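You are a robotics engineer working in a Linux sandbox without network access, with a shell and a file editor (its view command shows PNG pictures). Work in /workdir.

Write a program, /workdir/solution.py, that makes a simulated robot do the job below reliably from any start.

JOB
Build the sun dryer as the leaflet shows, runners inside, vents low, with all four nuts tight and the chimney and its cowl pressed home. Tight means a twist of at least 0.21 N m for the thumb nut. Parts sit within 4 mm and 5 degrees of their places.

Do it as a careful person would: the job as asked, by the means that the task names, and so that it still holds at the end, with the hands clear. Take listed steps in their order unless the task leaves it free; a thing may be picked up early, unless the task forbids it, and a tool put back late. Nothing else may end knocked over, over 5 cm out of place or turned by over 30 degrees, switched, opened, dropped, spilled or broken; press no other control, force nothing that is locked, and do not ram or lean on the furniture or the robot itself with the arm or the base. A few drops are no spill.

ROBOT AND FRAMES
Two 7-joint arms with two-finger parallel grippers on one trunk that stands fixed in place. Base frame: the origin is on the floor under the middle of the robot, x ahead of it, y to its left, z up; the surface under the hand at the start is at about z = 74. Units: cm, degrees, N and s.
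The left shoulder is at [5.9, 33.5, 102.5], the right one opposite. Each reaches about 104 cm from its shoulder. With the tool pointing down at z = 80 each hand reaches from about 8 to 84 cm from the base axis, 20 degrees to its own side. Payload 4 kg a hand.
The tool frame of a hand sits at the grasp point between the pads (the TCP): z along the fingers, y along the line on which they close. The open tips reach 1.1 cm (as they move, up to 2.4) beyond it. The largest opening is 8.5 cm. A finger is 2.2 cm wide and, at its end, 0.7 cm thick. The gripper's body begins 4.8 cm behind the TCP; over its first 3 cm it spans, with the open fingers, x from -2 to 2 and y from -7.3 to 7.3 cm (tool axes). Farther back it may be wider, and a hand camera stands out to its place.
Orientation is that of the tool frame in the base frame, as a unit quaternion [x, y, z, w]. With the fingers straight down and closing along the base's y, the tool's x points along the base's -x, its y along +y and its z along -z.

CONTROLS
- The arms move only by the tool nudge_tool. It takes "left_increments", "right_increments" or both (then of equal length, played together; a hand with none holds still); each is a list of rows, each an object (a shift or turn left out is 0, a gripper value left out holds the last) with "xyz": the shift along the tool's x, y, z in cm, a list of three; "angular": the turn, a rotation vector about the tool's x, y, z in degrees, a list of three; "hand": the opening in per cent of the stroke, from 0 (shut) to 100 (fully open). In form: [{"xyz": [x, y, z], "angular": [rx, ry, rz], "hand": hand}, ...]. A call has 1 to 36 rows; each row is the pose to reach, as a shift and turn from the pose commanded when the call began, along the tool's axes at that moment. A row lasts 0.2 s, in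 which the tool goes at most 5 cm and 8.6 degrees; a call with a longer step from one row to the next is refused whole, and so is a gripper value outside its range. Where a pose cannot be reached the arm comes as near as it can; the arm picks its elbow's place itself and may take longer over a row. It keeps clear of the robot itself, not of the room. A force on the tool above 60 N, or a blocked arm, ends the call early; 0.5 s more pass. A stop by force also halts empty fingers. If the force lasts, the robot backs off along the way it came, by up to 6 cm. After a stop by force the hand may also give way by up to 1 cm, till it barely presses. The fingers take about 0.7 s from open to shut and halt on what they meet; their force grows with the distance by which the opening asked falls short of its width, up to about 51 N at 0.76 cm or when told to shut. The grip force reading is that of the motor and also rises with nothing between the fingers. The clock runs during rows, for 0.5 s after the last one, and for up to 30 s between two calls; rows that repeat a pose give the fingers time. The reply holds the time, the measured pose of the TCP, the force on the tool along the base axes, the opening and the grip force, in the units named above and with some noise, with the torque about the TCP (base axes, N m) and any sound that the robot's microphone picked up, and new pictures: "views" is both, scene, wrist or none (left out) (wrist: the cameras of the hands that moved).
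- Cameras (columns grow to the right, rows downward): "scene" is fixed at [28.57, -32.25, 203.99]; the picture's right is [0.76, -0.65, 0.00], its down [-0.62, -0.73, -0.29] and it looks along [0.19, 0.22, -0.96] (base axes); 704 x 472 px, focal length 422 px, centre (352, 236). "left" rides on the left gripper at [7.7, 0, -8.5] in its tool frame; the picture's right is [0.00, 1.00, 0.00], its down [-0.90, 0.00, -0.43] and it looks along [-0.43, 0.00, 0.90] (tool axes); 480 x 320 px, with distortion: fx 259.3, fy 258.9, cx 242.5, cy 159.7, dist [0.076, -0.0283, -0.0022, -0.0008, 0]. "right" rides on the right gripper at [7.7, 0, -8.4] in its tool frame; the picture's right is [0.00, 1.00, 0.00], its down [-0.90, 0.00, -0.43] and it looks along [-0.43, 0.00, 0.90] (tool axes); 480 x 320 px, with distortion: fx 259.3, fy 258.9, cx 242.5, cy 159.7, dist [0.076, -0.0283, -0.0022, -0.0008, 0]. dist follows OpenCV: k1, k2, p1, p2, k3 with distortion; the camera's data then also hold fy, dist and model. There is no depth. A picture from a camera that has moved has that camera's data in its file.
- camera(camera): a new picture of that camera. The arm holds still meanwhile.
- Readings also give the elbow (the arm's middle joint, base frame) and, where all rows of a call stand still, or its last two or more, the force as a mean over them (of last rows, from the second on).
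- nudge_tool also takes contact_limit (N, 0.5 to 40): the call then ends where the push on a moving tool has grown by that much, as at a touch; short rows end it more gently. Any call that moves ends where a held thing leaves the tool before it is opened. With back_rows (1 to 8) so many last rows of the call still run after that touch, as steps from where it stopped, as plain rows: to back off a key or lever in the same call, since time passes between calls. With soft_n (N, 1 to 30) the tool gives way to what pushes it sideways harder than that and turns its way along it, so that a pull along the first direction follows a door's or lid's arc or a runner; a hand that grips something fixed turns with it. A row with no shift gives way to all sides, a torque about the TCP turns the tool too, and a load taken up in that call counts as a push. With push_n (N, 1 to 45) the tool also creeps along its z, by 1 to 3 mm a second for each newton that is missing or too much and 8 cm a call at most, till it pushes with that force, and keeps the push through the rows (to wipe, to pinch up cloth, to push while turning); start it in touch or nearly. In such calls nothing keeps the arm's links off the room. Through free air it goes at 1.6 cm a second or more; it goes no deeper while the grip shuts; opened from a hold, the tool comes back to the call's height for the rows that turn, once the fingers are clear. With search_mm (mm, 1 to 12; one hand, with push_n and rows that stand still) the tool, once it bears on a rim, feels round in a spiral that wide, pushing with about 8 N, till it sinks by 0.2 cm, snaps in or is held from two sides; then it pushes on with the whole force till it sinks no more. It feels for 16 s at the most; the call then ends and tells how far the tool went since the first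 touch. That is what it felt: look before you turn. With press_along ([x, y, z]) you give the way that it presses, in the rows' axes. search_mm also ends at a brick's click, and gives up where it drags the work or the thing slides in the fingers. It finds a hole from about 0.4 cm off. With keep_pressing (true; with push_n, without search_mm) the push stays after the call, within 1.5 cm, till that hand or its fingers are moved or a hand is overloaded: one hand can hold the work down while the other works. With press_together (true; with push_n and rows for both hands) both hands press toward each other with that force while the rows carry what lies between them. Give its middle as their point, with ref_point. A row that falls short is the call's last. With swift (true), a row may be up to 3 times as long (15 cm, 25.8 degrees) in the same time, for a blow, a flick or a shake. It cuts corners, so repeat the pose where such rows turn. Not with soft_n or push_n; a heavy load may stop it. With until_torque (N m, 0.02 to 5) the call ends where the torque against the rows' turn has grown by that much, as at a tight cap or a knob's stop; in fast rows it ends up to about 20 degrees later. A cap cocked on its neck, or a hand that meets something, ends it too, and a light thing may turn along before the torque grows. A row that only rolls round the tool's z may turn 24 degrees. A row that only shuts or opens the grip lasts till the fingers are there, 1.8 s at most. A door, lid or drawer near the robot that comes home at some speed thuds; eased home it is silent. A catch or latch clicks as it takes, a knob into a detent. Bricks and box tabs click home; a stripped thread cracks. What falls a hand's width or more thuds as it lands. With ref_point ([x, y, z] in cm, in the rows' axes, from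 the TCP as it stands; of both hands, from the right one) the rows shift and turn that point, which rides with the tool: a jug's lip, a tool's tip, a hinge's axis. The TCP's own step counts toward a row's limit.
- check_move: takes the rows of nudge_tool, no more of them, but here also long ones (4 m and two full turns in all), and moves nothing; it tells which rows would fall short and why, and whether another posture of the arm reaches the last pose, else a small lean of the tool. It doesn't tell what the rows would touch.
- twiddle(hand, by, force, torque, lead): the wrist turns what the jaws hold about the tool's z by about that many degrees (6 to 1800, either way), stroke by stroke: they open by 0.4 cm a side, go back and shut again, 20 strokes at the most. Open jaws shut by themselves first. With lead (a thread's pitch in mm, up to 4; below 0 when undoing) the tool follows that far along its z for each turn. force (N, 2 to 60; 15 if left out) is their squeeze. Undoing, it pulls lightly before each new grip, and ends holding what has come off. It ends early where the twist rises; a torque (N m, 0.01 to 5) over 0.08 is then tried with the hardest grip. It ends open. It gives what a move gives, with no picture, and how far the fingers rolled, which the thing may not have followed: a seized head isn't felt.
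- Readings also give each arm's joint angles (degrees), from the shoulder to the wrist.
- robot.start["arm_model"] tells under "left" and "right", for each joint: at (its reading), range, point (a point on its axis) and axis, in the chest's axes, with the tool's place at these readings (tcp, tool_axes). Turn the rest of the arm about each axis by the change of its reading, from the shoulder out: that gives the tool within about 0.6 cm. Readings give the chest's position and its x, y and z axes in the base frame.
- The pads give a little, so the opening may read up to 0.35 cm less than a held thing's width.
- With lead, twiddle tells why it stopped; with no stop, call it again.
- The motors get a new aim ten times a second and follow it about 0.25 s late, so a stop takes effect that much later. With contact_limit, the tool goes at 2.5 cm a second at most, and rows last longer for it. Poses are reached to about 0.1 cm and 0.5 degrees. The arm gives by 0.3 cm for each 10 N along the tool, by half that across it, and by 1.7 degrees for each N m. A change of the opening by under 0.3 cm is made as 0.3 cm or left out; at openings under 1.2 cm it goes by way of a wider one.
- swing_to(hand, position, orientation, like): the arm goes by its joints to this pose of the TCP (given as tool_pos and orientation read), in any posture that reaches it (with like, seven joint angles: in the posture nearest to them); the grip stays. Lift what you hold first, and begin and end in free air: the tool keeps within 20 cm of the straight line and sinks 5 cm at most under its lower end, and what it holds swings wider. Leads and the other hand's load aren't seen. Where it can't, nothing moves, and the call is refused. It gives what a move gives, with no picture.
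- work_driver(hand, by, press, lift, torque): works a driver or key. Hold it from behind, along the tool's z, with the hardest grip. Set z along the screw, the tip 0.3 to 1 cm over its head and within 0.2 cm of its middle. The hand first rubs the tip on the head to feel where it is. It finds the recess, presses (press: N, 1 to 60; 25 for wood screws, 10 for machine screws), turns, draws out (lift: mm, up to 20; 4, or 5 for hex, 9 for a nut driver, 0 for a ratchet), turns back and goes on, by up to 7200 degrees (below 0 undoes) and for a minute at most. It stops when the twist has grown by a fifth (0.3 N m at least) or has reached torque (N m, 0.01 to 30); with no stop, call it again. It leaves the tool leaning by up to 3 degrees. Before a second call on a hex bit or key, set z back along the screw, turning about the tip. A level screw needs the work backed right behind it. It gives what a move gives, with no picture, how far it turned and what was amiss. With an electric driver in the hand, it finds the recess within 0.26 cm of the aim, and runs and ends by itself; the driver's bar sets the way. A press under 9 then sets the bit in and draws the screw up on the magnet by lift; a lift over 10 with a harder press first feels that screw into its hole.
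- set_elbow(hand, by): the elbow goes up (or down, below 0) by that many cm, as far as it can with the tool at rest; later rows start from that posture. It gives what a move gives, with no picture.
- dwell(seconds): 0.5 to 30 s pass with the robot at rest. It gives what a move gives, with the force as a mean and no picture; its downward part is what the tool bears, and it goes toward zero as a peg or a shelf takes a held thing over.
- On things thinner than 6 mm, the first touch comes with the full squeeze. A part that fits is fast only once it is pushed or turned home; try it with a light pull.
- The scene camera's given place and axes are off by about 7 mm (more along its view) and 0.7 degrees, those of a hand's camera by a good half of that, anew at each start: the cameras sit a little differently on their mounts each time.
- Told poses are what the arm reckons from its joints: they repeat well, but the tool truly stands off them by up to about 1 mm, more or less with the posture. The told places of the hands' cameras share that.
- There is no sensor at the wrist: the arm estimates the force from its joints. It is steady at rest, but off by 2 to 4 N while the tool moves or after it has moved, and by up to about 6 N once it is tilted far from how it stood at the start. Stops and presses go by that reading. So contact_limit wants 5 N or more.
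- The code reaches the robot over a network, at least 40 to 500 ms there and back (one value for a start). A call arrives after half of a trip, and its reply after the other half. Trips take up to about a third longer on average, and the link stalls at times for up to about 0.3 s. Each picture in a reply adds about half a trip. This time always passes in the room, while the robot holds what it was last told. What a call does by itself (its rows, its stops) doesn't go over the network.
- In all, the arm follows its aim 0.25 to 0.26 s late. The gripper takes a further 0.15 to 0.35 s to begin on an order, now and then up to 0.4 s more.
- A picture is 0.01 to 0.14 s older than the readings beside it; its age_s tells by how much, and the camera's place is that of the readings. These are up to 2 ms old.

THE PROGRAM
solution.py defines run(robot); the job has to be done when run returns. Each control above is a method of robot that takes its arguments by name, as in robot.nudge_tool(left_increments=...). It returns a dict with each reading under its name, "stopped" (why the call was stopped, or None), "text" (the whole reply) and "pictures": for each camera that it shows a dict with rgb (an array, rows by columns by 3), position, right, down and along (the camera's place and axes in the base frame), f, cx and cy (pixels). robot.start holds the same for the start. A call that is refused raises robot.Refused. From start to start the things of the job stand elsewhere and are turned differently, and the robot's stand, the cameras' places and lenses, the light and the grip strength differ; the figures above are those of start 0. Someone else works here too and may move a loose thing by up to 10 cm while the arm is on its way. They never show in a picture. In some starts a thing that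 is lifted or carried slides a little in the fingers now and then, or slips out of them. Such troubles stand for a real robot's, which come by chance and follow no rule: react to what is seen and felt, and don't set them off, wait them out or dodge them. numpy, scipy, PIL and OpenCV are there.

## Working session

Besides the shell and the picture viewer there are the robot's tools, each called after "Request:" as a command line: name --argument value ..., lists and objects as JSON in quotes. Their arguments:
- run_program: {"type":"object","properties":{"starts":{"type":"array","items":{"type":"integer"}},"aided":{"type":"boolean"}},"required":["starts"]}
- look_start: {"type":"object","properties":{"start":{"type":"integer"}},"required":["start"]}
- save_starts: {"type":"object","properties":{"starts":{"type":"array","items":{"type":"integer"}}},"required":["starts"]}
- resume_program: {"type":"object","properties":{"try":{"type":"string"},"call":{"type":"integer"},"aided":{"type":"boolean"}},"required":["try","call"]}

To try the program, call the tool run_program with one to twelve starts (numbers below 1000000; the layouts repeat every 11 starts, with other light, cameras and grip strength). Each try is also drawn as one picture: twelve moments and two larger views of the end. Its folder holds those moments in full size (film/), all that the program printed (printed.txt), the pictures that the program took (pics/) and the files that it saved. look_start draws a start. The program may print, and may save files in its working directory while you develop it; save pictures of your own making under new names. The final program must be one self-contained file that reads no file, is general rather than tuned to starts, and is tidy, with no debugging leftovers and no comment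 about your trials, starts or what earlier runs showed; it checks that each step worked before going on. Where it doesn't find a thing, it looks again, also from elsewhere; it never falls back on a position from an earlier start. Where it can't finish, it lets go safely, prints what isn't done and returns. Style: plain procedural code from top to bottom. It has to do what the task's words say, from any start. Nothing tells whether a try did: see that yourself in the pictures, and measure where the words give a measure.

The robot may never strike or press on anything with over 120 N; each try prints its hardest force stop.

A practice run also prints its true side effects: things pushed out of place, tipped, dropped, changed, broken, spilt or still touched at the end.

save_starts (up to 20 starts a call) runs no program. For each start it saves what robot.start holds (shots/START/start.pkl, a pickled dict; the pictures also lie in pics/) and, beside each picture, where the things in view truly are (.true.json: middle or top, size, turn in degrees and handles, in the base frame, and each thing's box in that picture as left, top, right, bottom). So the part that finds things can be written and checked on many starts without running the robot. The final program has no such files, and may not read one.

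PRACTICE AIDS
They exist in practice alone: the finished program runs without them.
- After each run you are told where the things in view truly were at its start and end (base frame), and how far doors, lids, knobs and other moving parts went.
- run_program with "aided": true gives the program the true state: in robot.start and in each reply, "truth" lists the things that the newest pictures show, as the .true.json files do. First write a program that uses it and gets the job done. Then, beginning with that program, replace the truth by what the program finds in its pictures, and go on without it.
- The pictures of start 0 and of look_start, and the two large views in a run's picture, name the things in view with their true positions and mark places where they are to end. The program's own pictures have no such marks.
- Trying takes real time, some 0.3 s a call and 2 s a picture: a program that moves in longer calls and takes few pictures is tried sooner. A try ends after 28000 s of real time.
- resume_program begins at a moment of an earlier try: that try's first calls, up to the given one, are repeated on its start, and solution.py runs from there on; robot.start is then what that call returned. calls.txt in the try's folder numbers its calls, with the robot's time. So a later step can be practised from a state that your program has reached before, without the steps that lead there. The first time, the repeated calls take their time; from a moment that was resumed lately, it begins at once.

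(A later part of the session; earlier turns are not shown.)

```bash
cd /workdir; cat /tmp/bash_jobs.1000/f350d658729b/stdout | tail -20; cat /tmp/bash_jobs.1000/f350d658729b/rc; cat dev/t.py; wc -l dev/src/*
```

```text
NONE 52s
NONE 50s
NONE 41s
NONE 35s
(70.4, -1.9) NONE 49s (array([ 4., -0.,  0.]), np.float64(1.9), 'left', 2.2, 45, '185s')
from plan_all import *
ckpt('024_start38','7'); 
t=min(loose('nut'),key=lambda t:abs(t['pose'][0,3]-70.4)); k=7; _,hk,places,entry=STEPS[k]; task=mktask('nut',S['base'],places,entry)
for pl in places:
    print(try_plan('nut',mktask('nut',S['base'],[pl],entry),[t])[2])
def plan_slide(thing):
    thing['stray']=True; t0=time.time()
    for cost, way in sorted(((cost_after(thing, way), way) for way in list(slides(thing))), key=lambda choice: choice[0]):
        if touch := cost < np.inf and best_touch(thing, way): return way.round(1),round(cost,1),touch[1],round(touch[0],1),round(slant(touch[2])),'%.0fs'%(time.time()-t0)
    return None,'%.0fs'%(time.time()-t0)
for p in ((70.4,-1.9),(68.1,-3),(42,-10),(55,3.6),(52,-30.6)):
    t['pose'][:2,3]=p; t['stray']=True; print(p,try_plan('nut',task,[t])[2],plan_slide(t),flush=True)
ckpt('023_start24','1'); s=load('/workdir/runs/023_start24/s039'); th=restore(s); S['base']=th[0]; t=next(t for t in th if t.get('stray')); print(t['kind'],plan_slide(t))
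    26 dev/src/00_head.py
    65 dev/src/10_poses.py
   118 dev/src/20_shapes.py
   128 dev/src/30_models.py
   190 dev/src/40_vision.py
   199 dev/src/45_search.py
    89 dev/src/47_strays.py
   332 dev/src/50_arm.py
   212 dev/src/60_survey.py
   243 dev/src/65_grasps.py
   170 dev/src/70_handling.py
   184 dev/src/75_placing.py
    54 dev/src/77_sliding.py
   156 dev/src/80_steps.py
  2166 totalcat: /tmp/bash_jobs.1000/f350d658729b/rc: No such file or directory
```

```bash
cd /workdir; cat dev/src/65_grasps.py dev/src/77_sliding.py
```

```text
# ---------------------------------------------------------------- choosing grasps

# For each part: the points to grip, the lines along which to close, its width there and how deep the tips may go.
GRIPS = {
    "post": ([(0, 0, 9.2)], [X, Y, -X, -Y], 2.4, (1.5, 0.9)),
    "end wall": ([(x, 0, 9.7) for x in (0, -3, 3)], [Y, -Y], 0.6, (1.6, 1.0, 0.2)),
    "vented wall": ([(x, 0, 9.7) for x in (0, -3, 3)], [Y, -Y], 0.6, (1.6, 1.0, 0.2)),
    "heat plate": ([(0, 0, 1.7)], [Y, -Y], 0.6, (1.15, 0.85, 0.55)),
    "screen": ([(0, y, 1.9) for y in (0, -2, 2)], [X, -X], 1.4, (1.3, 0.9)),
    "lid": ([(0, 0, 2.7)], [Y, -Y], 1.55, (1.15, 0.85, 0.55)),
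    "nut": ([(0, 0, 1.05)], EIGHT_WAYS, 2.7, (0.65, 0.4, 0.15, -0.1)),
    "chimney": ([(0, 0, 4.0), (0, 0, 5.6)], EIGHT_WAYS, 3.2, (1.1, 0.7)),
    "cowl": ([(0, 0, 2.8)], EIGHT_WAYS, 4.8, (1.0, 0.7)),
    "thermometer": ([(0, 0, 2.7)], EIGHT_WAYS, 4.0, (0.5,)),
}
# More such grips, for a part that lies awkwardly or is handed over: further along it, or at a wall's runner.
MAKESHIFTS = {
    "post": [([(0, 0, 5.5), (0, 0, 1.5)], [X, Y, -X, -Y], 2.4, (1.0, 0.5))],
    "chimney": [([(0, 0, 2.0)], EIGHT_WAYS, 3.2, (1.1, 0.7))],
    "end wall": [([(x, 0.7, RUNNER_TOP - 0.5) for x in (0, -4, 4)], [Z, -Z], 1.0, (0.15,))],
}
# The parts that can be taken by an edge: the frame at the middle of their board, with y across it, and its half sizes.
BOARDS = {
    "end wall": (shift(0, 0, WALL_HEIGHT / 2), 8.5, 0.3, WALL_HEIGHT / 2),
    "vented wall": (shift(0, 0, WALL_HEIGHT / 2), 12.5, 0.3, WALL_HEIGHT / 2),
    "heat plate": (shift(0, 0, 0.1) @ turn(X, 90), 11.86, 0.1, 8.7),
    "screen": (shift(0, 0, SCREEN_HEIGHT / 2) @ turn(X, 90), 12.7, SCREEN_HEIGHT / 2, 7.8),
    "lid": (shift(0, 0, LID_THICKNESS / 2) @ turn(X, 90), 15, LID_THICKNESS / 2, 10.8),
}
SPARE = 1.5  # how much wider than a part the fingers open
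WALL_LEAN = 5  # walls have play in their rack; leaning them toward the robot brings them within reach
DETOUR = 30  # the cost of a grasp from which a part has to be handed on
STANDOFF = 14  # how far from a thing in the other hand a hand comes to a halt before it closes in

# The tool's pose in the part's frame as the fingers close and once it is lifted, the part's width between them,
# their opening on the way in, the play that this leaves on either side, and a penalty.
Grasp = collections.namedtuple("Grasp", "pose settled width opening play penalty")


def grasps_at(points, lines, width, depths, tilts, penalty):
    for (i, point), line, tilt, (j, depth) in itertools.product(enumerate(points), lines, tilts, enumerate(depths)):
        ahead = Y if line[2] else -Z
        pose = shift(point) @ turn(line, tilt) @ frame(0 * Z, ahead, np.cross(line, ahead)) @ shift(0, 0, depth - finger_tip(width))
        yield Grasp(pose, pose, width, width + SPARE, SPARE / 2, penalty + 0.5 * (i > 0) + 0.4 * j)


def edge_grasps(kind):
    """Grasps all round a board. Some are aslant, to get a finger under a wall that lies flat; it swings into line as it is lifted."""
    board, long, thick, high = BOARDS[kind]
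    rim = [((x, 0, z * high), -z * Z) for x in (0, 2 - long, long - 2) for z in (-1, 1)]
    rim += [((x * long, 0, z), -x * X) for x in (-1, 1) for z in (1.7 - high, 0.7, high - 1.7)]
    ways = [(0, 0), (-35, 0), (35, 0)] + [(0, lean) for lean in (-20, 20, -40, 40) if kind not in FLAT_PARTS]
    for (point, inward), line, (depth, penalty), (tilt, lean) in itertools.product(rim, (Y, -Y), ((2.2, 1), (1.4, 1.5), (0.8, 3)), ways):
        axes = board @ shift(point) @ turn(Y, tilt) @ frame(0 * Z, inward, np.cross(line, inward))
        slope = np.tan(np.radians(lean))
        section, play = 2 * thick * np.hypot(1, slope) + depth * abs(slope), 0.35 if lean else SPARE / 2
        pose = axes @ turn(X, lean) @ shift(0, depth * slope / 2, depth - finger_tip(section))
        settled = axes @ shift(0, 0, depth - finger_tip(2 * thick))
        yield Grasp(pose, settled, 2 * thick, section + 2 * play, play, penalty + abs(lean) / 15)


@functools.cache
def grasps(kind, makeshift=False):
    """The grasps at which the open fingers do not touch the part: the usual ones, or all."""
    reach = 180 if kind == "nut" else 100 if kind in ("post", "chimney") else 50
    choices = list(grasps_at(*GRIPS[kind], range(-180, 180, 15) if kind == "nut" else range(-reach, reach + 1, 10), 0))
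    if makeshift:
        choices += edge_grasps(kind) if kind in BOARDS else grasps_at(*GRIPS[kind], range(reach + 10, 360 - reach, 20), 0.5)
        for grip_ in MAKESHIFTS.get(kind, ()):
            choices += grasps_at(*grip_, range(-180, 180, 20), 1)
    return [grasp for grasp in choices
            if gap_between(grasp.pose, hand_shape(grasp.opening - 2 * grasp.play + 0.7), np.eye(4), SHAPES[kind]) > 0.2]


def slant(pose):
    return angle(pose[:3, 2], -Z)


def as_taken(thing):
    """The pose that the fingers aim for. In a rack that is the thing set straight, its top staying where it is."""
    pose, top = where(thing), shift(0, 0, WALL_HEIGHT)
    if "rack" not in thing:
        return pose
    lean = -np.sign(pose[0, 1]) * np.tan(np.radians(WALL_LEAN)) * (thing["kind"] != "post")
    return frame((pose @ top)[:3, 3], Z + lean * pose[:3, 1] * [1, 1, 0], pose[:3, 0]) @ inv(top)


def way_out(thing, pose):
    """The direction from which the tool comes to this pose at the thing."""
    if "rack" in thing:
        return as_taken(thing)[:3, 2]
    return -pose[:3, 2] if thing.get("hand") or abs(pose[2, 1]) > 0.15 or slant(pose) > 56 else Z


def pick_cost(hand, thing, grasp):
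    pick = as_taken(thing) @ grasp.pose
    if slant(pick) > 85 or (not thing.get("stray") and (slant(pick) > 56 or abs(pick[2, 1]) > 0.15)):
        return np.inf
    if strain(hand, [shift(3 * way_out(thing, pick) - X) @ pick]) == np.inf:
        return np.inf
    tried = sum(side == hand and apart(other.pose, grasp.pose)[1] < 25 for side, other in thing.get("failed", ()))
    return grasp.penalty + 2 * tried ** 2 + (slant(pick) / 30) ** 2 + strain(hand, [pick, shift(-4, 0, 4) @ pick])


def picks(thing):
    return [(pick_cost(hand, thing, grasp), hand, grasp) for hand in HANDS for grasp in grasps(thing["kind"], True)]


def placings(hand, hold, task, slack=0):
    """The task's targets onto which the hand can lower a thing that it holds so, each as (cost, target, roll of the wrist)."""
    for target in task["targets"]:
        place = target @ hold
        if -place[2, 2] > np.cos(np.radians(task["steepest"] + slack)) and abs(place[2, 1]) < 0.15:
            cost = (slant(place) / (0.4 * max(task["steepest"], 50))) ** 2 + strain(hand, [place, raised(place, task["rise"])])
            if cost < np.inf:
                yield cost, target, best_posture(hand, place)[0][6]


def crosses(hand, pose):
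    """Whether the arm would be in the way of the other one at this pose, even with that one parked."""
    joints, _ = best_posture(OTHER[hand], shift(parking_place(OTHER[hand])) @ DOWN)
    return room_from_other_arm(hand, best_posture(hand, pose)[0], joints) < 4


def room_beside(hand, thing, grasp):
    """The room that the open fingers have as they come round the thing, for a few sideways offsets."""
    pose = as_taken(thing) @ grasp.pose
    for offset in (0, 0.25, -0.25, 0.5, -0.5):
        room = min(clearance(hand, shift(back * way_out(thing, pose)) @ pose @ shift(0, offset, 0), grasp.opening, ignore=[thing])
                   for back in (0, 2))
        yield min(room, grasp.play - abs(offset)), offset
        if room > grasp.play - abs(offset):
            break


def room_to_take(hand, thing, grasp):
    """The room that the hand has as it comes, closes and lifts."""
    pose = as_taken(thing) @ grasp.pose
    room = 0 if crosses(hand, pose) else max(room_beside(hand, thing, grasp))[0]
    if room <= 0:
        return room
    above = shift(2 * way_out(thing, pose)) @ pose
    return min(room, *(clearance(hand, raised(pose, up), grasp.width, ignore=[thing]) for up in (0, 2, 4)),
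               *(clearance(hand, raised(above, up), grasp.opening, ignore=[thing]) - 0.3 for up in (3, 6, 9, 12)))


def room_to_place(hand, thing, pose, opening):
    return 0 if crosses(hand, pose) else clearance(hand, pose, opening, ignore=[thing])


def roomiest(options, room_for, least=0.12):
    """The best of the options, which begin with their cost, that has room; little room adds to the cost. None if there is none."""
    best = None
    for cost, *option in sorted(options, key=lambda option: option[0]):
        if cost >= (best[0] if best else np.inf):
            break
        room = room_for(*option)
        if room > least and (not best or cost + 4 * max(0, 0.6 - room) < best[0]):
            best = cost + 4 * max(0, 0.6 - room), *option
    return best


def transfer(thing, task):
    """The best way for one hand to take the thing and to place it, as (cost, hand, grasp, target)."""
    options, rooms = [], {}
    for hand, grasp in itertools.product(HANDS, grasps(thing["kind"], "stray" in thing)):
        if (cost := pick_cost(hand, thing, grasp)) < np.inf:
            roll = best_posture(hand, as_taken(thing) @ grasp.pose)[0][6]
            cost += abs(roll - reading(hand, "joint angles")[6]) / 300
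            options += [(cost + more + abs(last - roll) / 300, hand, grasp, target)
                        for more, target, last in placings(hand, grasp.settled, task)]

    def room(hand, grasp, target):
        take, place = (hand, id(grasp)), (hand, *(target @ grasp.settled).round(2).flat)
        if take not in rooms:
            rooms[take] = room_to_take(hand, thing, grasp)
        if place not in rooms and rooms[take] > 0.12:
            rooms[place] = room_to_place(hand, thing, target @ grasp.settled, grasp.width + SPARE)
        return min(rooms[take], rooms.get(place, 0))
    return roomiest(options, room)


def placing(hand, thing, hold, width, task, slack=0):
    """The best target for a thing that the hand holds so, as (cost, target)."""
    options = [(cost + abs(roll - reading(hand, "joint angles")[6]) / 300, target) for cost, target, roll in placings(hand, hold, task, slack)]
    return roomiest(options, lambda target: room_to_place(hand, thing, target @ hold, width + SPARE), 0.12 - slack / 100)


def meeting(thing, giver, hold, width, grasp):
    """The best pose in the air at which the other hand can take a thing that is held so, as (cost, pose)."""
    across = frame((hold + grasp.pose)[:3, 3] / 2, (hold - grasp.pose)[:3, 2], hold[:3, 0] + 0.3 * hold[:3, 1])
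    taker, options = OTHER[giver], []
    for y, height, yaw, spin_ in itertools.product((0, 12), (18, 24, 30, 36), (0, -25, 25), range(0, 360, 30)):
        pose = shift(42, y, S["table"] + height) @ turn(Z, yaw) @ turn(X, 90 * MIRROR[giver][1, 1]) @ turn(Z, spin_) @ inv(across)
        cost = strain(giver, [pose @ hold, pose @ hold @ shift(0, 0, -STANDOFF)])
        cost += cost < np.inf and strain(taker, [pose @ grasp.pose, pose @ grasp.pose @ shift(0, 0, -STANDOFF)])
        options.append((cost + height / 6 if cost < 4 else np.inf, pose))

    def room(pose):
        gaps = [room_from_other_arm(giver, best_posture(giver, pose @ hold)[0], best_posture(taker, pose @ grasp.pose @ shift(0, 0, -STANDOFF))[0])]
        gaps += [clearance(hand, pose @ end @ shift(0, 0, -back), FULL_OPENING, load, [thing]) - 2 for back in (0, STANDOFF) if gaps[0] > 0.5
                 for hand, end, load in ((giver, hold, (inv(hold), thing["shape"])), (taker, grasp.pose, None))]
        return min(gaps)
    return roomiest(options, room, 0.5)


def takeovers(thing, task):
    """The grasps with which a hand may take the thing over, as (cost, hand, grasp); dear if it cannot be placed with them."""
    options = []
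    for hand, grasp in itertools.product(HANDS, grasps(thing["kind"], True)):
        if grasp.play == SPARE / 2 and (grasp.width == GRIPS[thing["kind"]][2]):
            options.append((grasp.penalty + (placing(hand, thing, grasp.pose, grasp.width, task) or [DETOUR])[0], hand, grasp))
    return options


def exchange(thing, giver, hold, width, takes):
    """The best way to hand over a thing that is held so, as (cost, hand, grasp)."""
    def room(taker, grasp):
        gap = 99
        for given, taken in ((0, 0), (0, 2), (0, 5), (2, 0), (5, 0)):
            gap = min(gap, *(gap_between(hold @ shift(0, 0, -given), hand_shape(opening), grasp.pose @ shift(0, 0, -taken), hand_shape(grasp.opening))
                             for opening in (width, width + SPARE)))
            if gap < 0.2:
                return 0
        if any(grasp is other for cost, hand, other in takes if hand == taker and cost >= DETOUR):
            if not exchange(thing, taker, grasp.pose, grasp.width, [take for take in takes if take[0] < DETOUR]):
                return 0
        return gap / 2 * bool(meeting(thing, giver, hold, width, grasp))
    return roomiest([take for take in takes if take[1] != giver and angle(take[2].pose[:3, 2], hold[:3, 2]) > 65], room, 0.1)


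def pick_to_hand_over(thing, task):
    """The best way to take the thing so that the other hand can take it over, as (cost, hand, grasp)."""
    takes = takeovers(thing, task)
    for choices in ([take for take in takes if take[0] < DETOUR], takes):
        def room(hand, grasp):
            gap = room_to_take(hand, thing, grasp)
            return gap > 0.12 and gap * bool(exchange(thing, hand, grasp.settled, grasp.width, choices))
        if best := roomiest(picks(thing), room):
            return best
    return None


# ---------------------------------------------------------------- sliding a thing out of a tight spot

def slides(thing):
    """The shifts by which the thing can be slid over what it lies on."""
    others, middle = without(S["things"], [thing]), middle_of([thing])

    def gap(way):
        return min(gap_between(shift(way + 0.4 * Z) @ thing["pose"], thing["shape"], where(other), other["shape"]) for other in others)
    for way in np.array(EIGHT_WAYS) @ S["base"]["pose"][:3, :3].T:
        for distance in range(2, 15, 2):
            ahead = middle + (distance + 1) * way
            level = abs(floor_under(ahead, others) - floor_under(middle, others)) < 0.3
            if not level or inside_table(ahead) < 3 or gap(distance * way) < min(gap(0 * way), 0.3) - 0.1:
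                break
            yield distance * way


def cost_after(thing, way):
    """How awkward the thing is to take once it has been slid that way."""
    start, thing["pose"] = thing["pose"], shift(way) @ thing["pose"]
    best = roomiest(picks(thing), lambda hand, grasp: room_to_take(hand, thing, grasp), 0.25)
    thing["pose"] = start
    return best[0] + np.linalg.norm(way) / 5 if best else np.inf


def best_touch(thing, way):
    """The best pose in which shut fingers rest on the thing and can go that way with it, as (cost, hand, pose)."""
    top, options = np.r_[middle_of([thing])[:2], floor_under(middle_of([thing]), [thing])], []
    for hand, lean, yaw, roll in itertools.product(HANDS, range(0, 61, 15), range(0, 360, 30), range(0, 360, 45)):
        pose = turn(Z, yaw) @ turn(Y, lean) @ turn(Z, roll) @ DOWN
        points = apply(pose, hand_shape(0)["points"])
        pose = shift(top - points[points[:, 2] < points[:, 2].min() + 0.05].mean(0)) @ pose
        options.append(((lean / 30) ** 2 + strain(hand, [raised(pose, 3), pose, shift(way) @ pose]), hand, pose))

    def room(hand, pose):
        places = between(pose, shift(way) @ pose, 2) + [raised(pose, up) for up in (0, 3, 6, 9, 12)]
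        return 0 if crosses(hand, pose) else min(clearance(hand, place, 0, ignore=[thing]) for place in places)
    return roomiest(options, room, 0.3)


def slide_free(thing):
    """Draws a thing that cannot be taken where it lies, with the finger tips on its top, to where it can."""
    thing["stray"] = True
    for cost, way in sorted(((cost_after(thing, way), way) for way in list(slides(thing))), key=lambda choice: choice[0]):
        if touch := cost < np.inf and best_touch(thing, way):
            _, hand, pose = touch
            log('SLIDE',thing['kind'],way,hand,'%.1f %.1f slant %.0f'%(cost,touch[0],slant(pose)))
            set_opening(hand, 0)
            travel(hand, raised(pose, 3))
            if move(hand, raised(pose, -0.8), step=0.3, contact_limit=6):
                move(hand, shift(way) @ tool_pose(hand), step=0.6, **pressing(hand, 8))
                thing["pose"] = shift(way) @ thing["pose"]
            withdraw(hand, 0)
            return
```

```bash
kill -- -$(cat /tmp/bash_jobs.1000/f350d658729b/pid); cd /workdir; cat dev/src/00_head.py dev/src/10_poses.py dev/src/20_shapes.py dev/src/30_models.py
```

```text
"""Builds the sun dryer with two arms.

Every part is found in the hand cameras' pictures and measured by fitting the edges of its model; it is measured
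once more in the hand before it is put in, and checked in its place afterwards.
Poses are 4 x 4 matrices; units are cm, degrees and N.
"""
import collections
import functools
import itertools

import cv2
import numpy as np
from scipy import ndimage
from scipy.spatial.transform import Rotation
from scipy.stats import qmc

HANDS = ("left", "right")
OTHER = {"left": "right", "right": "left"}
X, Y, Z = np.eye(3)
S = {}  # the robot, its last readings and what is known of the table


class Trouble(Exception):
    """A step did not go as planned; the caller looks again and retries."""


# ---------------------------------------------------------------- poses

def shift(*v):
    T = np.eye(4)
    T[:3, 3] = v[0] if len(v) == 1 else v
    return T


def turn(axis, degrees=1.0):
    T = np.eye(4)
    T[:3, :3] = Rotation.from_rotvec(np.asarray(axis, float) * degrees, degrees=True).as_matrix()
    return T


def frame(origin, z, x):
    """The pose at origin with this z axis and its x axis as near to x as can be."""
    z = unit(z)
    x = unit(x - np.dot(x, z) * z)
    T = shift(origin)
    T[:3, :3] = np.stack([x, np.cross(z, x), z], 1)
    return T


def inv(T):
    return np.linalg.inv(T)


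def unit(v):
    return v / np.maximum(np.linalg.norm(v, axis=-1, keepdims=True), 1e-9)


def apply(T, points):
    return np.asarray(points, float) @ T[:3, :3].T + T[:3, 3]


def rotvec(T):
    return Rotation.from_matrix(T[:3, :3]).as_rotvec(degrees=True)


def heading(T):
    return np.degrees(np.arctan2(T[1, 0], T[0, 0]))


def angle(a, b):
    return np.degrees(np.arccos(np.clip(np.dot(unit(a), unit(b)), -1, 1)))


def apart(A, B):
    """Distance and angle between two poses."""
    return np.linalg.norm(A[:3, 3] - B[:3, 3]), np.linalg.norm(rotvec(inv(A) @ B))


def raised(T, dz):
    return shift(0, 0, dz) @ T


def twist(v):
    """The pose for a shift v[:3] and a turn v[3:] in radians."""
    return shift(v[:3]) @ turn(np.degrees(v[3:]))


def untwist(T):
    return np.r_[T[:3, 3], np.radians(rotvec(T))]


# ---------------------------------------------------------------- shapes
# A shape has edges and solids. An edge sample is a row: point, tangent, the normals of its two faces, and a radius
# if it lies on the outline of a cylinder (the point is then on the axis). A solid is a row: middle, half sizes,
# whether it is round, and its colour.

PLAIN, DARK, LIGHT, BLACK, RED, WHITE, GLASS = range(7)


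def edge(a, b, n1, n2, step=0.5):
    a, b = np.array(a, float), np.array(b, float)
    length = np.linalg.norm(b - a)
    count = max(2, int(length / step))
    return [np.r_[a + (b - a) * (i + 1) / (count + 1), (b - a) / length, n1, n2, 0] for i in range(count)]


def prism(outline, z0, z1, step=0.5):
    """Edges of an upright prism; the outline runs anticlockwise."""
    points = np.c_[np.array(outline, float), np.zeros(len(outline))]
    normals = unit(np.cross(np.roll(points, -1, 0) - points, Z))
    rows = []
    for i, (a, b) in enumerate(zip(points, np.roll(points, -1, 0))):
        rows += edge(a + z1 * Z, b + z1 * Z, Z, normals[i], step) + edge(a + z0 * Z, b + z0 * Z, -Z, normals[i], step)
        if np.cross(normals[i - 1], normals[i])[2] > 0:
            rows += edge(a + z0 * Z, a + z1 * Z, normals[i - 1], normals[i], step)
    return rows


def rectangle(x0, x1, y0, y1):
    return [(x0, y0), (x1, y0), (x1, y1), (x0, y1)]


def polygon(radius, count, x=0.0, y=0.0):
    turns = (np.arange(count) + 0.5) * 2 * np.pi / count
    return np.c_[x + radius * np.cos(turns), y + radius * np.sin(turns)]


def opening(outline, z, step=0.5, up=Z):
    """The rim of a hole in a flat face."""
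    points = np.c_[np.array(outline, float), np.full(len(outline), z)]
    return [row for a, b in zip(points, np.roll(points, -1, 0)) for row in edge(a, b, up, 0 * Z, step)]


def ring(radius, z, face, x=0.0, y=0.0, hole=False, count=24):
    rows = []
    for out in np.c_[polygon(1, count), np.zeros(count)]:
        rows.append(np.r_[np.array([x, y, z]) + radius * out, np.cross(Z, out), face, 0 * Z if hole else out, 0])
    return rows


def solid(x0, x1, y0, y1, z0, z1, colour=PLAIN, is_round=0):
    return [(x0 + x1) / 2, (y0 + y1) / 2, (z0 + z1) / 2, (x1 - x0) / 2, (y1 - y0) / 2, (z1 - z0) / 2, is_round, colour]


def disc(radius, z0, z1, colour=PLAIN):
    return solid(-radius, radius, -radius, radius, z0, z1, colour, 1)


def box(x0, x1, y0, y1, z0, z1, colour=PLAIN, step=0.5):
    return prism(rectangle(x0, x1, y0, y1), z0, z1, step), [solid(x0, x1, y0, y1, z0, z1, colour)]


def cylinder(radius, z0, z1, colour=PLAIN, step=0.25, count=24):
    rows = ring(radius, z1, Z, count=count) + ring(radius, z0, -Z, count=count)
    for side in (-1, 1):
        rows += [np.r_[row[:12], side * radius] for row in edge(z0 * Z, z1 * Z, 0 * Z, 0 * Z, step)]
    return rows, [disc(radius, z0, z1, colour)]


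def corners(row):
    outline = polygon(row[3], 12) if row[6] else np.array(rectangle(-row[3], row[3], -row[4], row[4]))
    return row[:3] + np.array([(x, y, z) for z in (-row[5], row[5]) for x, y in outline])


def skeleton(solids, step=1.0):
    """Points along the edges of the solids, for finding collisions."""
    points = []
    for row in solids:
        low, high = np.split(corners(row), 2)
        for a, b in itertools.chain(zip(low, high), zip(low, np.roll(low, 1, 0)), zip(high, np.roll(high, 1, 0))):
            points += list(np.linspace(a, b, 2 + int(np.linalg.norm(b - a) / step)))
    return np.unique(np.round(points, 3), axis=0).reshape(-1, 3)


def shape(*pieces):
    solids = np.array([row for _, rows in pieces for row in rows], float).reshape(-1, 8)
    points = skeleton(solids)
    return {"edges": np.array([row for rows, _ in pieces for row in rows]).reshape(-1, 13), "solids": solids, "points": points,
            "bounds": np.array([solid(*np.c_[points.min(0), points.max(0)].ravel())]),
            "middle": np.average(solids[:, :3], 0, solids[:, 3:6].prod(1))}


def distances(points, solids):
    """How far each point is from the nearest of the solids; below zero inside."""
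    local = points[:, None] - solids[None, :, :3]
    over = np.abs(local) - solids[None, :, 3:6]
    radial = np.linalg.norm(local[..., :2], axis=2) - solids[None, :, 3]
    over[..., 0] = np.where(solids[:, 6] > 0, radial, over[..., 0])
    over[..., 1] = np.where(solids[:, 6] > 0, -9, over[..., 1])
    return (np.linalg.norm(np.maximum(over, 0), axis=2) + np.minimum(over.max(2), 0)).min(1, initial=99)


def blocked(points, eye, solids, grow):
    """Which of the points are hidden from the eye by the solids, grown by so much."""
    half = solids[None, :, 3:6] + grow
    start = points[:, None] - solids[None, :, :3]
    way = (eye - points)[:, None] + 1e-9
    a, b = (-half - start) / way, (half - start) / way
    near, far = np.minimum(a, b).max(2), np.maximum(a, b).min(2)
    if solids[:, 6].any():
        square = (way[..., :2] ** 2).sum(2)
        middle = -(start[..., :2] * way[..., :2]).sum(2) / square
        spread = middle ** 2 - ((start[..., :2] ** 2).sum(2) - half[..., 0] ** 2) / square
        root = np.where(spread > 0, np.sqrt(np.abs(spread)), -1)
        near = np.where(solids[:, 6] > 0, np.maximum(near, middle - root), near)
        far = np.where(solids[:, 6] > 0, np.minimum(far, middle + root), far)
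    return ((near < far) & (far > 0) & (near < 1)).any(1)


# ---------------------------------------------------------------- the hand and the kit

FULL_OPENING = 8.5
DOWN = turn(Y, 180)  # fingers straight down, the camera on the side of -x
EIGHT_WAYS = [turn(Z, yaw)[:3, 0] for yaw in range(0, 360, 45)]
SOCKET_X, SOCKET_Y = 13.2, 9.2
CORNERS = ((-1, -1), (1, -1), (1, 1), (-1, 1))
BASE_HEIGHT, WALL_HEIGHT, RUNNER_TOP, SCREEN_HEIGHT, LID_THICKNESS, LID_HOLES = 2.4, 11.0, 4.4, 2.8, 1.2, 7.8
TENON, STUD, SPIGOT, CHIMNEY_HEIGHT, PLUG, STEM, STAND_HEIGHT = 1.7, 2.3, 1.0, 7.5, 1.2, 2.0, 1.2


def finger_tip(width):
    """How far the finger tips reach beyond the TCP; they swing forward as they close."""
    return 2.4 + 5.7 * (np.sqrt(1 - (width / 11.4 - 0.1) ** 2) - 1)


def hand_shape(width, with_wrist=True):
    return rounded_hand_shape(round(float(width), 1), with_wrist)


@functools.cache
def rounded_hand_shape(width, with_wrist):
    tip, gap = finger_tip(width), width / 2
    rows = [solid(-2, 2, -4.3, 4.3, -9, -4.8)]
    for y0, y1, half, z0, z1 in ((gap, gap + 0.7, 1.1, tip - 4, tip), (gap + 0.6, gap + 1.3, 0.8, tip - 4, tip - 0.6),
                                 (gap + 0.1, gap + 3.2, 1.4, tip - 5.5, tip - 3.3),
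                                 (max(gap - 1, 0.1), gap + 3.4, 1.95, tip - 8, tip - 4.3),
                                 (0, max(gap + 3.2, 6.4), 1.95, -9.5, tip - 6.3)):
        rows += [solid(-half, half, y0, y1, z0, z1), solid(-half, half, -y1, -y0, z0, z1)]
    if with_wrist:
        rows += [disc(3.9, -15, -8.5), disc(4.7, -35, -14), solid(-6.1, -3, -1.8, 1.8, -12.5, -8),
                 solid(3, 10.3, -1.8, 1.8, -12.5, -7.3), solid(3, 8.5, -4.8, 4.8, -18.5, -14)]
    return shape(([], rows))


def base_shape():
    sockets = [(opening(np.array(rectangle(-0.7, 0.7, -0.7, 0.7)) + (SOCKET_X * x, SOCKET_Y * y), 0, 0.25), []) for x, y in CORNERS]
    return shape(box(-15.5, 15.5, -11.5, 11.5, -2.0, 0, DARK, 0.7), *sockets)


def post_shape():
    """The origin is at the shoulder; the grooves face +x and +y."""
    side, groove, floor = 1.2, 0.34, 0.6
    outline = [(-side, -side), (side, -side), (side, -groove), (floor, -groove), (floor, groove), (side, groove),
               (side, side), (groove, side), (groove, floor), (-groove, floor), (-groove, side), (-side, side)]
    return shape((prism(outline, 0, WALL_HEIGHT, 0.4), [solid(-side, side, -side, side, 0, WALL_HEIGHT, LIGHT)]),
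                 box(-0.68, 0.68, -0.68, 0.68, -TENON, 0, LIGHT, 0.4),
                 cylinder(0.265, WALL_HEIGHT, WALL_HEIGHT + STUD - 0.1, count=8))


def vented_wall_shape():
    """The origin is under the middle, as with an end wall. The vent is low; its mesh blurs its short sides."""
    half, top = 0.31, WALL_HEIGHT - 0.1
    rims = [row for y in (-half, half) for z in (1.5, 3.5) for row in edge((-8, y, z), (8, y, z), np.sign(y) * Y, 0 * Z)]
    boards = [solid(x0, x1, -half, half, z0, z1, LIGHT) for x0, x1, z0, z1 in
              ((-12.5, 12.5, 3.5, top), (-12.5, 12.5, 0, 1.5), (-12.5, -8, 1.5, 3.5), (8, 12.5, 1.5, 3.5))]
    return shape((prism(rectangle(-12.5, 12.5, -half, half), 0, top) + rims, boards + [solid(-8, 8, -0.05, 0.05, 1.5, 3.5)]))


def screen_shape():
    fields = [(opening(rectangle(x0, x1, -7, 7), SCREEN_HEIGHT), []) for x0, x1 in ((-11.5, -0.7), (0.7, 11.5))]
    bars = [solid(*bar, 0, SCREEN_HEIGHT, LIGHT) for bar in ((-12.7, 12.7, -7.8, -7), (-12.7, 12.7, 7, 7.8), (-12.7, -11.5, -7, 7),
                                                            (-0.7, 0.7, -7, 7), (11.5, 12.7, -7, 7))]
    return shape((prism(rectangle(-12.7, 12.7, -7.8, 7.8), 0, SCREEN_HEIGHT), bars + [solid(-11.5, 11.5, -7, 7, 0, 0.2)]), *fields)


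def lid_shape():
    top = LID_THICKNESS
    rims = opening(rectangle(-11.8, 11.8, -7.62, -2.6), top) + opening(rectangle(-11.8, 11.8, 2.6, 7.62), top)
    rims += ring(1.52, top, Z, LID_HOLES, hole=True) + ring(0.28, top, Z, -LID_HOLES, hole=True, count=10)
    for x, y in CORNERS:
        rims += ring(0.4, top, Z, SOCKET_X * x, SOCKET_Y * y, hole=True, count=12)
    bars = [solid(*bar, 0, top, DARK) for bar in ((-15, 15, -10.8, -7.6), (-15, 15, 7.6, 10.8), (-15, -11.8, -7.6, 7.6),
                                                  (11.8, 15, -7.6, 7.6), (-11.8, 6.4, -2.6, 2.6), (9.2, 11.8, -2.6, 2.6))]
    return shape((prism(rectangle(-15, 15, -10.8, 10.8), 0, top) + rims, bars + [solid(-11.8, 11.8, -7.6, 7.6, 0.05, top - 0.2, GLASS)]),
                 box(-2.78, 2.78, -0.78, 0.78, top, 3.7, LIGHT))


def cowl_shape():
    """The sides mirror the table, so only the rims of the faces are to be seen."""
    rims = ring(2.4, 3.15, Z, hole=True, count=40) + ring(2.4, 2.25, -Z, hole=True, count=40) + ring(1.25, 0, -Z, hole=True)
    return shape((rims, [disc(1.3, 0, PLUG), disc(1.6, PLUG, 2.25), disc(2.4, 2.25, 3.1),
                         disc(2.4, 3.1, 3.15, WHITE), disc(1.2, 3.15, 3.7, WHITE), disc(0.3, 3.7, 4.3, WHITE)]))


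def thermometer_shape():
    rims = ring(1.82, 3.45, Z, hole=True, count=40) + ring(2, STEM, -Z, hole=True, count=40)
    return shape((rims, [disc(2, STEM, 3.3), disc(1.82, 3.3, 3.45, WHITE)]), cylinder(0.2, 0, STEM, step=0.4, count=4))


def nut_shape():
    """The origin is under the boss; flats face x and y."""
    rims = ring(0.3, 1.7, Z, hole=True, count=10) + ring(0.3, 0, -Z, hole=True, count=10)
    return shape((prism(polygon(1.46, 8), 0.4, 1.7, 0.28) + rims, [disc(1.35, 0.4, 1.7, RED)]),
                 cylinder(0.8, 0, 0.4, RED, count=16))


SHAPES = {
    "base": base_shape(),
    "post": post_shape(),
    "end wall": shape(box(-8.5, 8.5, -0.31, 0.31, 0, WALL_HEIGHT - 0.1, LIGHT),
                      box(-7, 7, 0.3, 1.08, RUNNER_TOP - 1, RUNNER_TOP, DARK)),
    "vented wall": vented_wall_shape(),
    "heat plate": shape(box(-11.86, 11.86, -8.7, 8.7, 0, 0.2, BLACK), box(-3.48, 3.48, -0.3, 0.3, 0.2, 2.8, BLACK)),
    "screen": screen_shape(),
    "lid": lid_shape(),
    "nut": nut_shape(),
    "chimney": shape(cylinder(1.6, 0.4, CHIMNEY_HEIGHT, BLACK), cylinder(1.88, 0, 0.4, BLACK, 0.12), cylinder(1.5, -SPIGOT, 0, BLACK)),
    "cowl": cowl_shape(),
    "thermometer": thermometer_shape(),
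    "post rack": shape(box(-3, 3, -11, 11, 0, 2.6, DARK)),
    "wall rack": shape(box(-7, 7, -6.8, 6.8, 0, 2.6, DARK)),
    "nut stand": shape(box(-10, 10, -2.2, 2.2, 0, STAND_HEIGHT, DARK), ([], [solid(x - 0.2, x + 0.2, -0.2, 0.2, 0, 2) for x in (-7.2, -2.4, 2.4, 7.2)])),
    "block": shape(box(-3, 3, -3, 3, 0, 2.0, DARK)),
    "leaflet": shape((edge((0, -21, 0), (0, 21, 0), -X, 0 * Z, 1) + [row for y in (-21, 21) for row in edge((0, y, 0), (10.2, y, 27.9), -X, 0 * Z, 1)],
                      [solid(0, 1.6, -21, 21, 0, 0.3, WHITE)] + [solid(0.364 * z, 12, -21, 21, z, z + 4) for z in range(0, 28, 4)])),
}
INNER_PARTS = ("heat plate", "screen")
FLAT_PARTS = (*INNER_PARTS, "lid")
SMALL_PARTS = ("nut", "chimney", "cowl", "thermometer")
# How far each of these may be tipped as it lies; the first two ways are the usual ones.
REST_TILTS = {"nut": (0, 180, 90), "chimney": (92, 0, 180), "cowl": (0, 63, 90, 155), "thermometer": (0, 47, 90, 180)}


def make_thing(kind, pose):
    return {"kind": kind, "shape": SHAPES[kind], "pose": pose}
```

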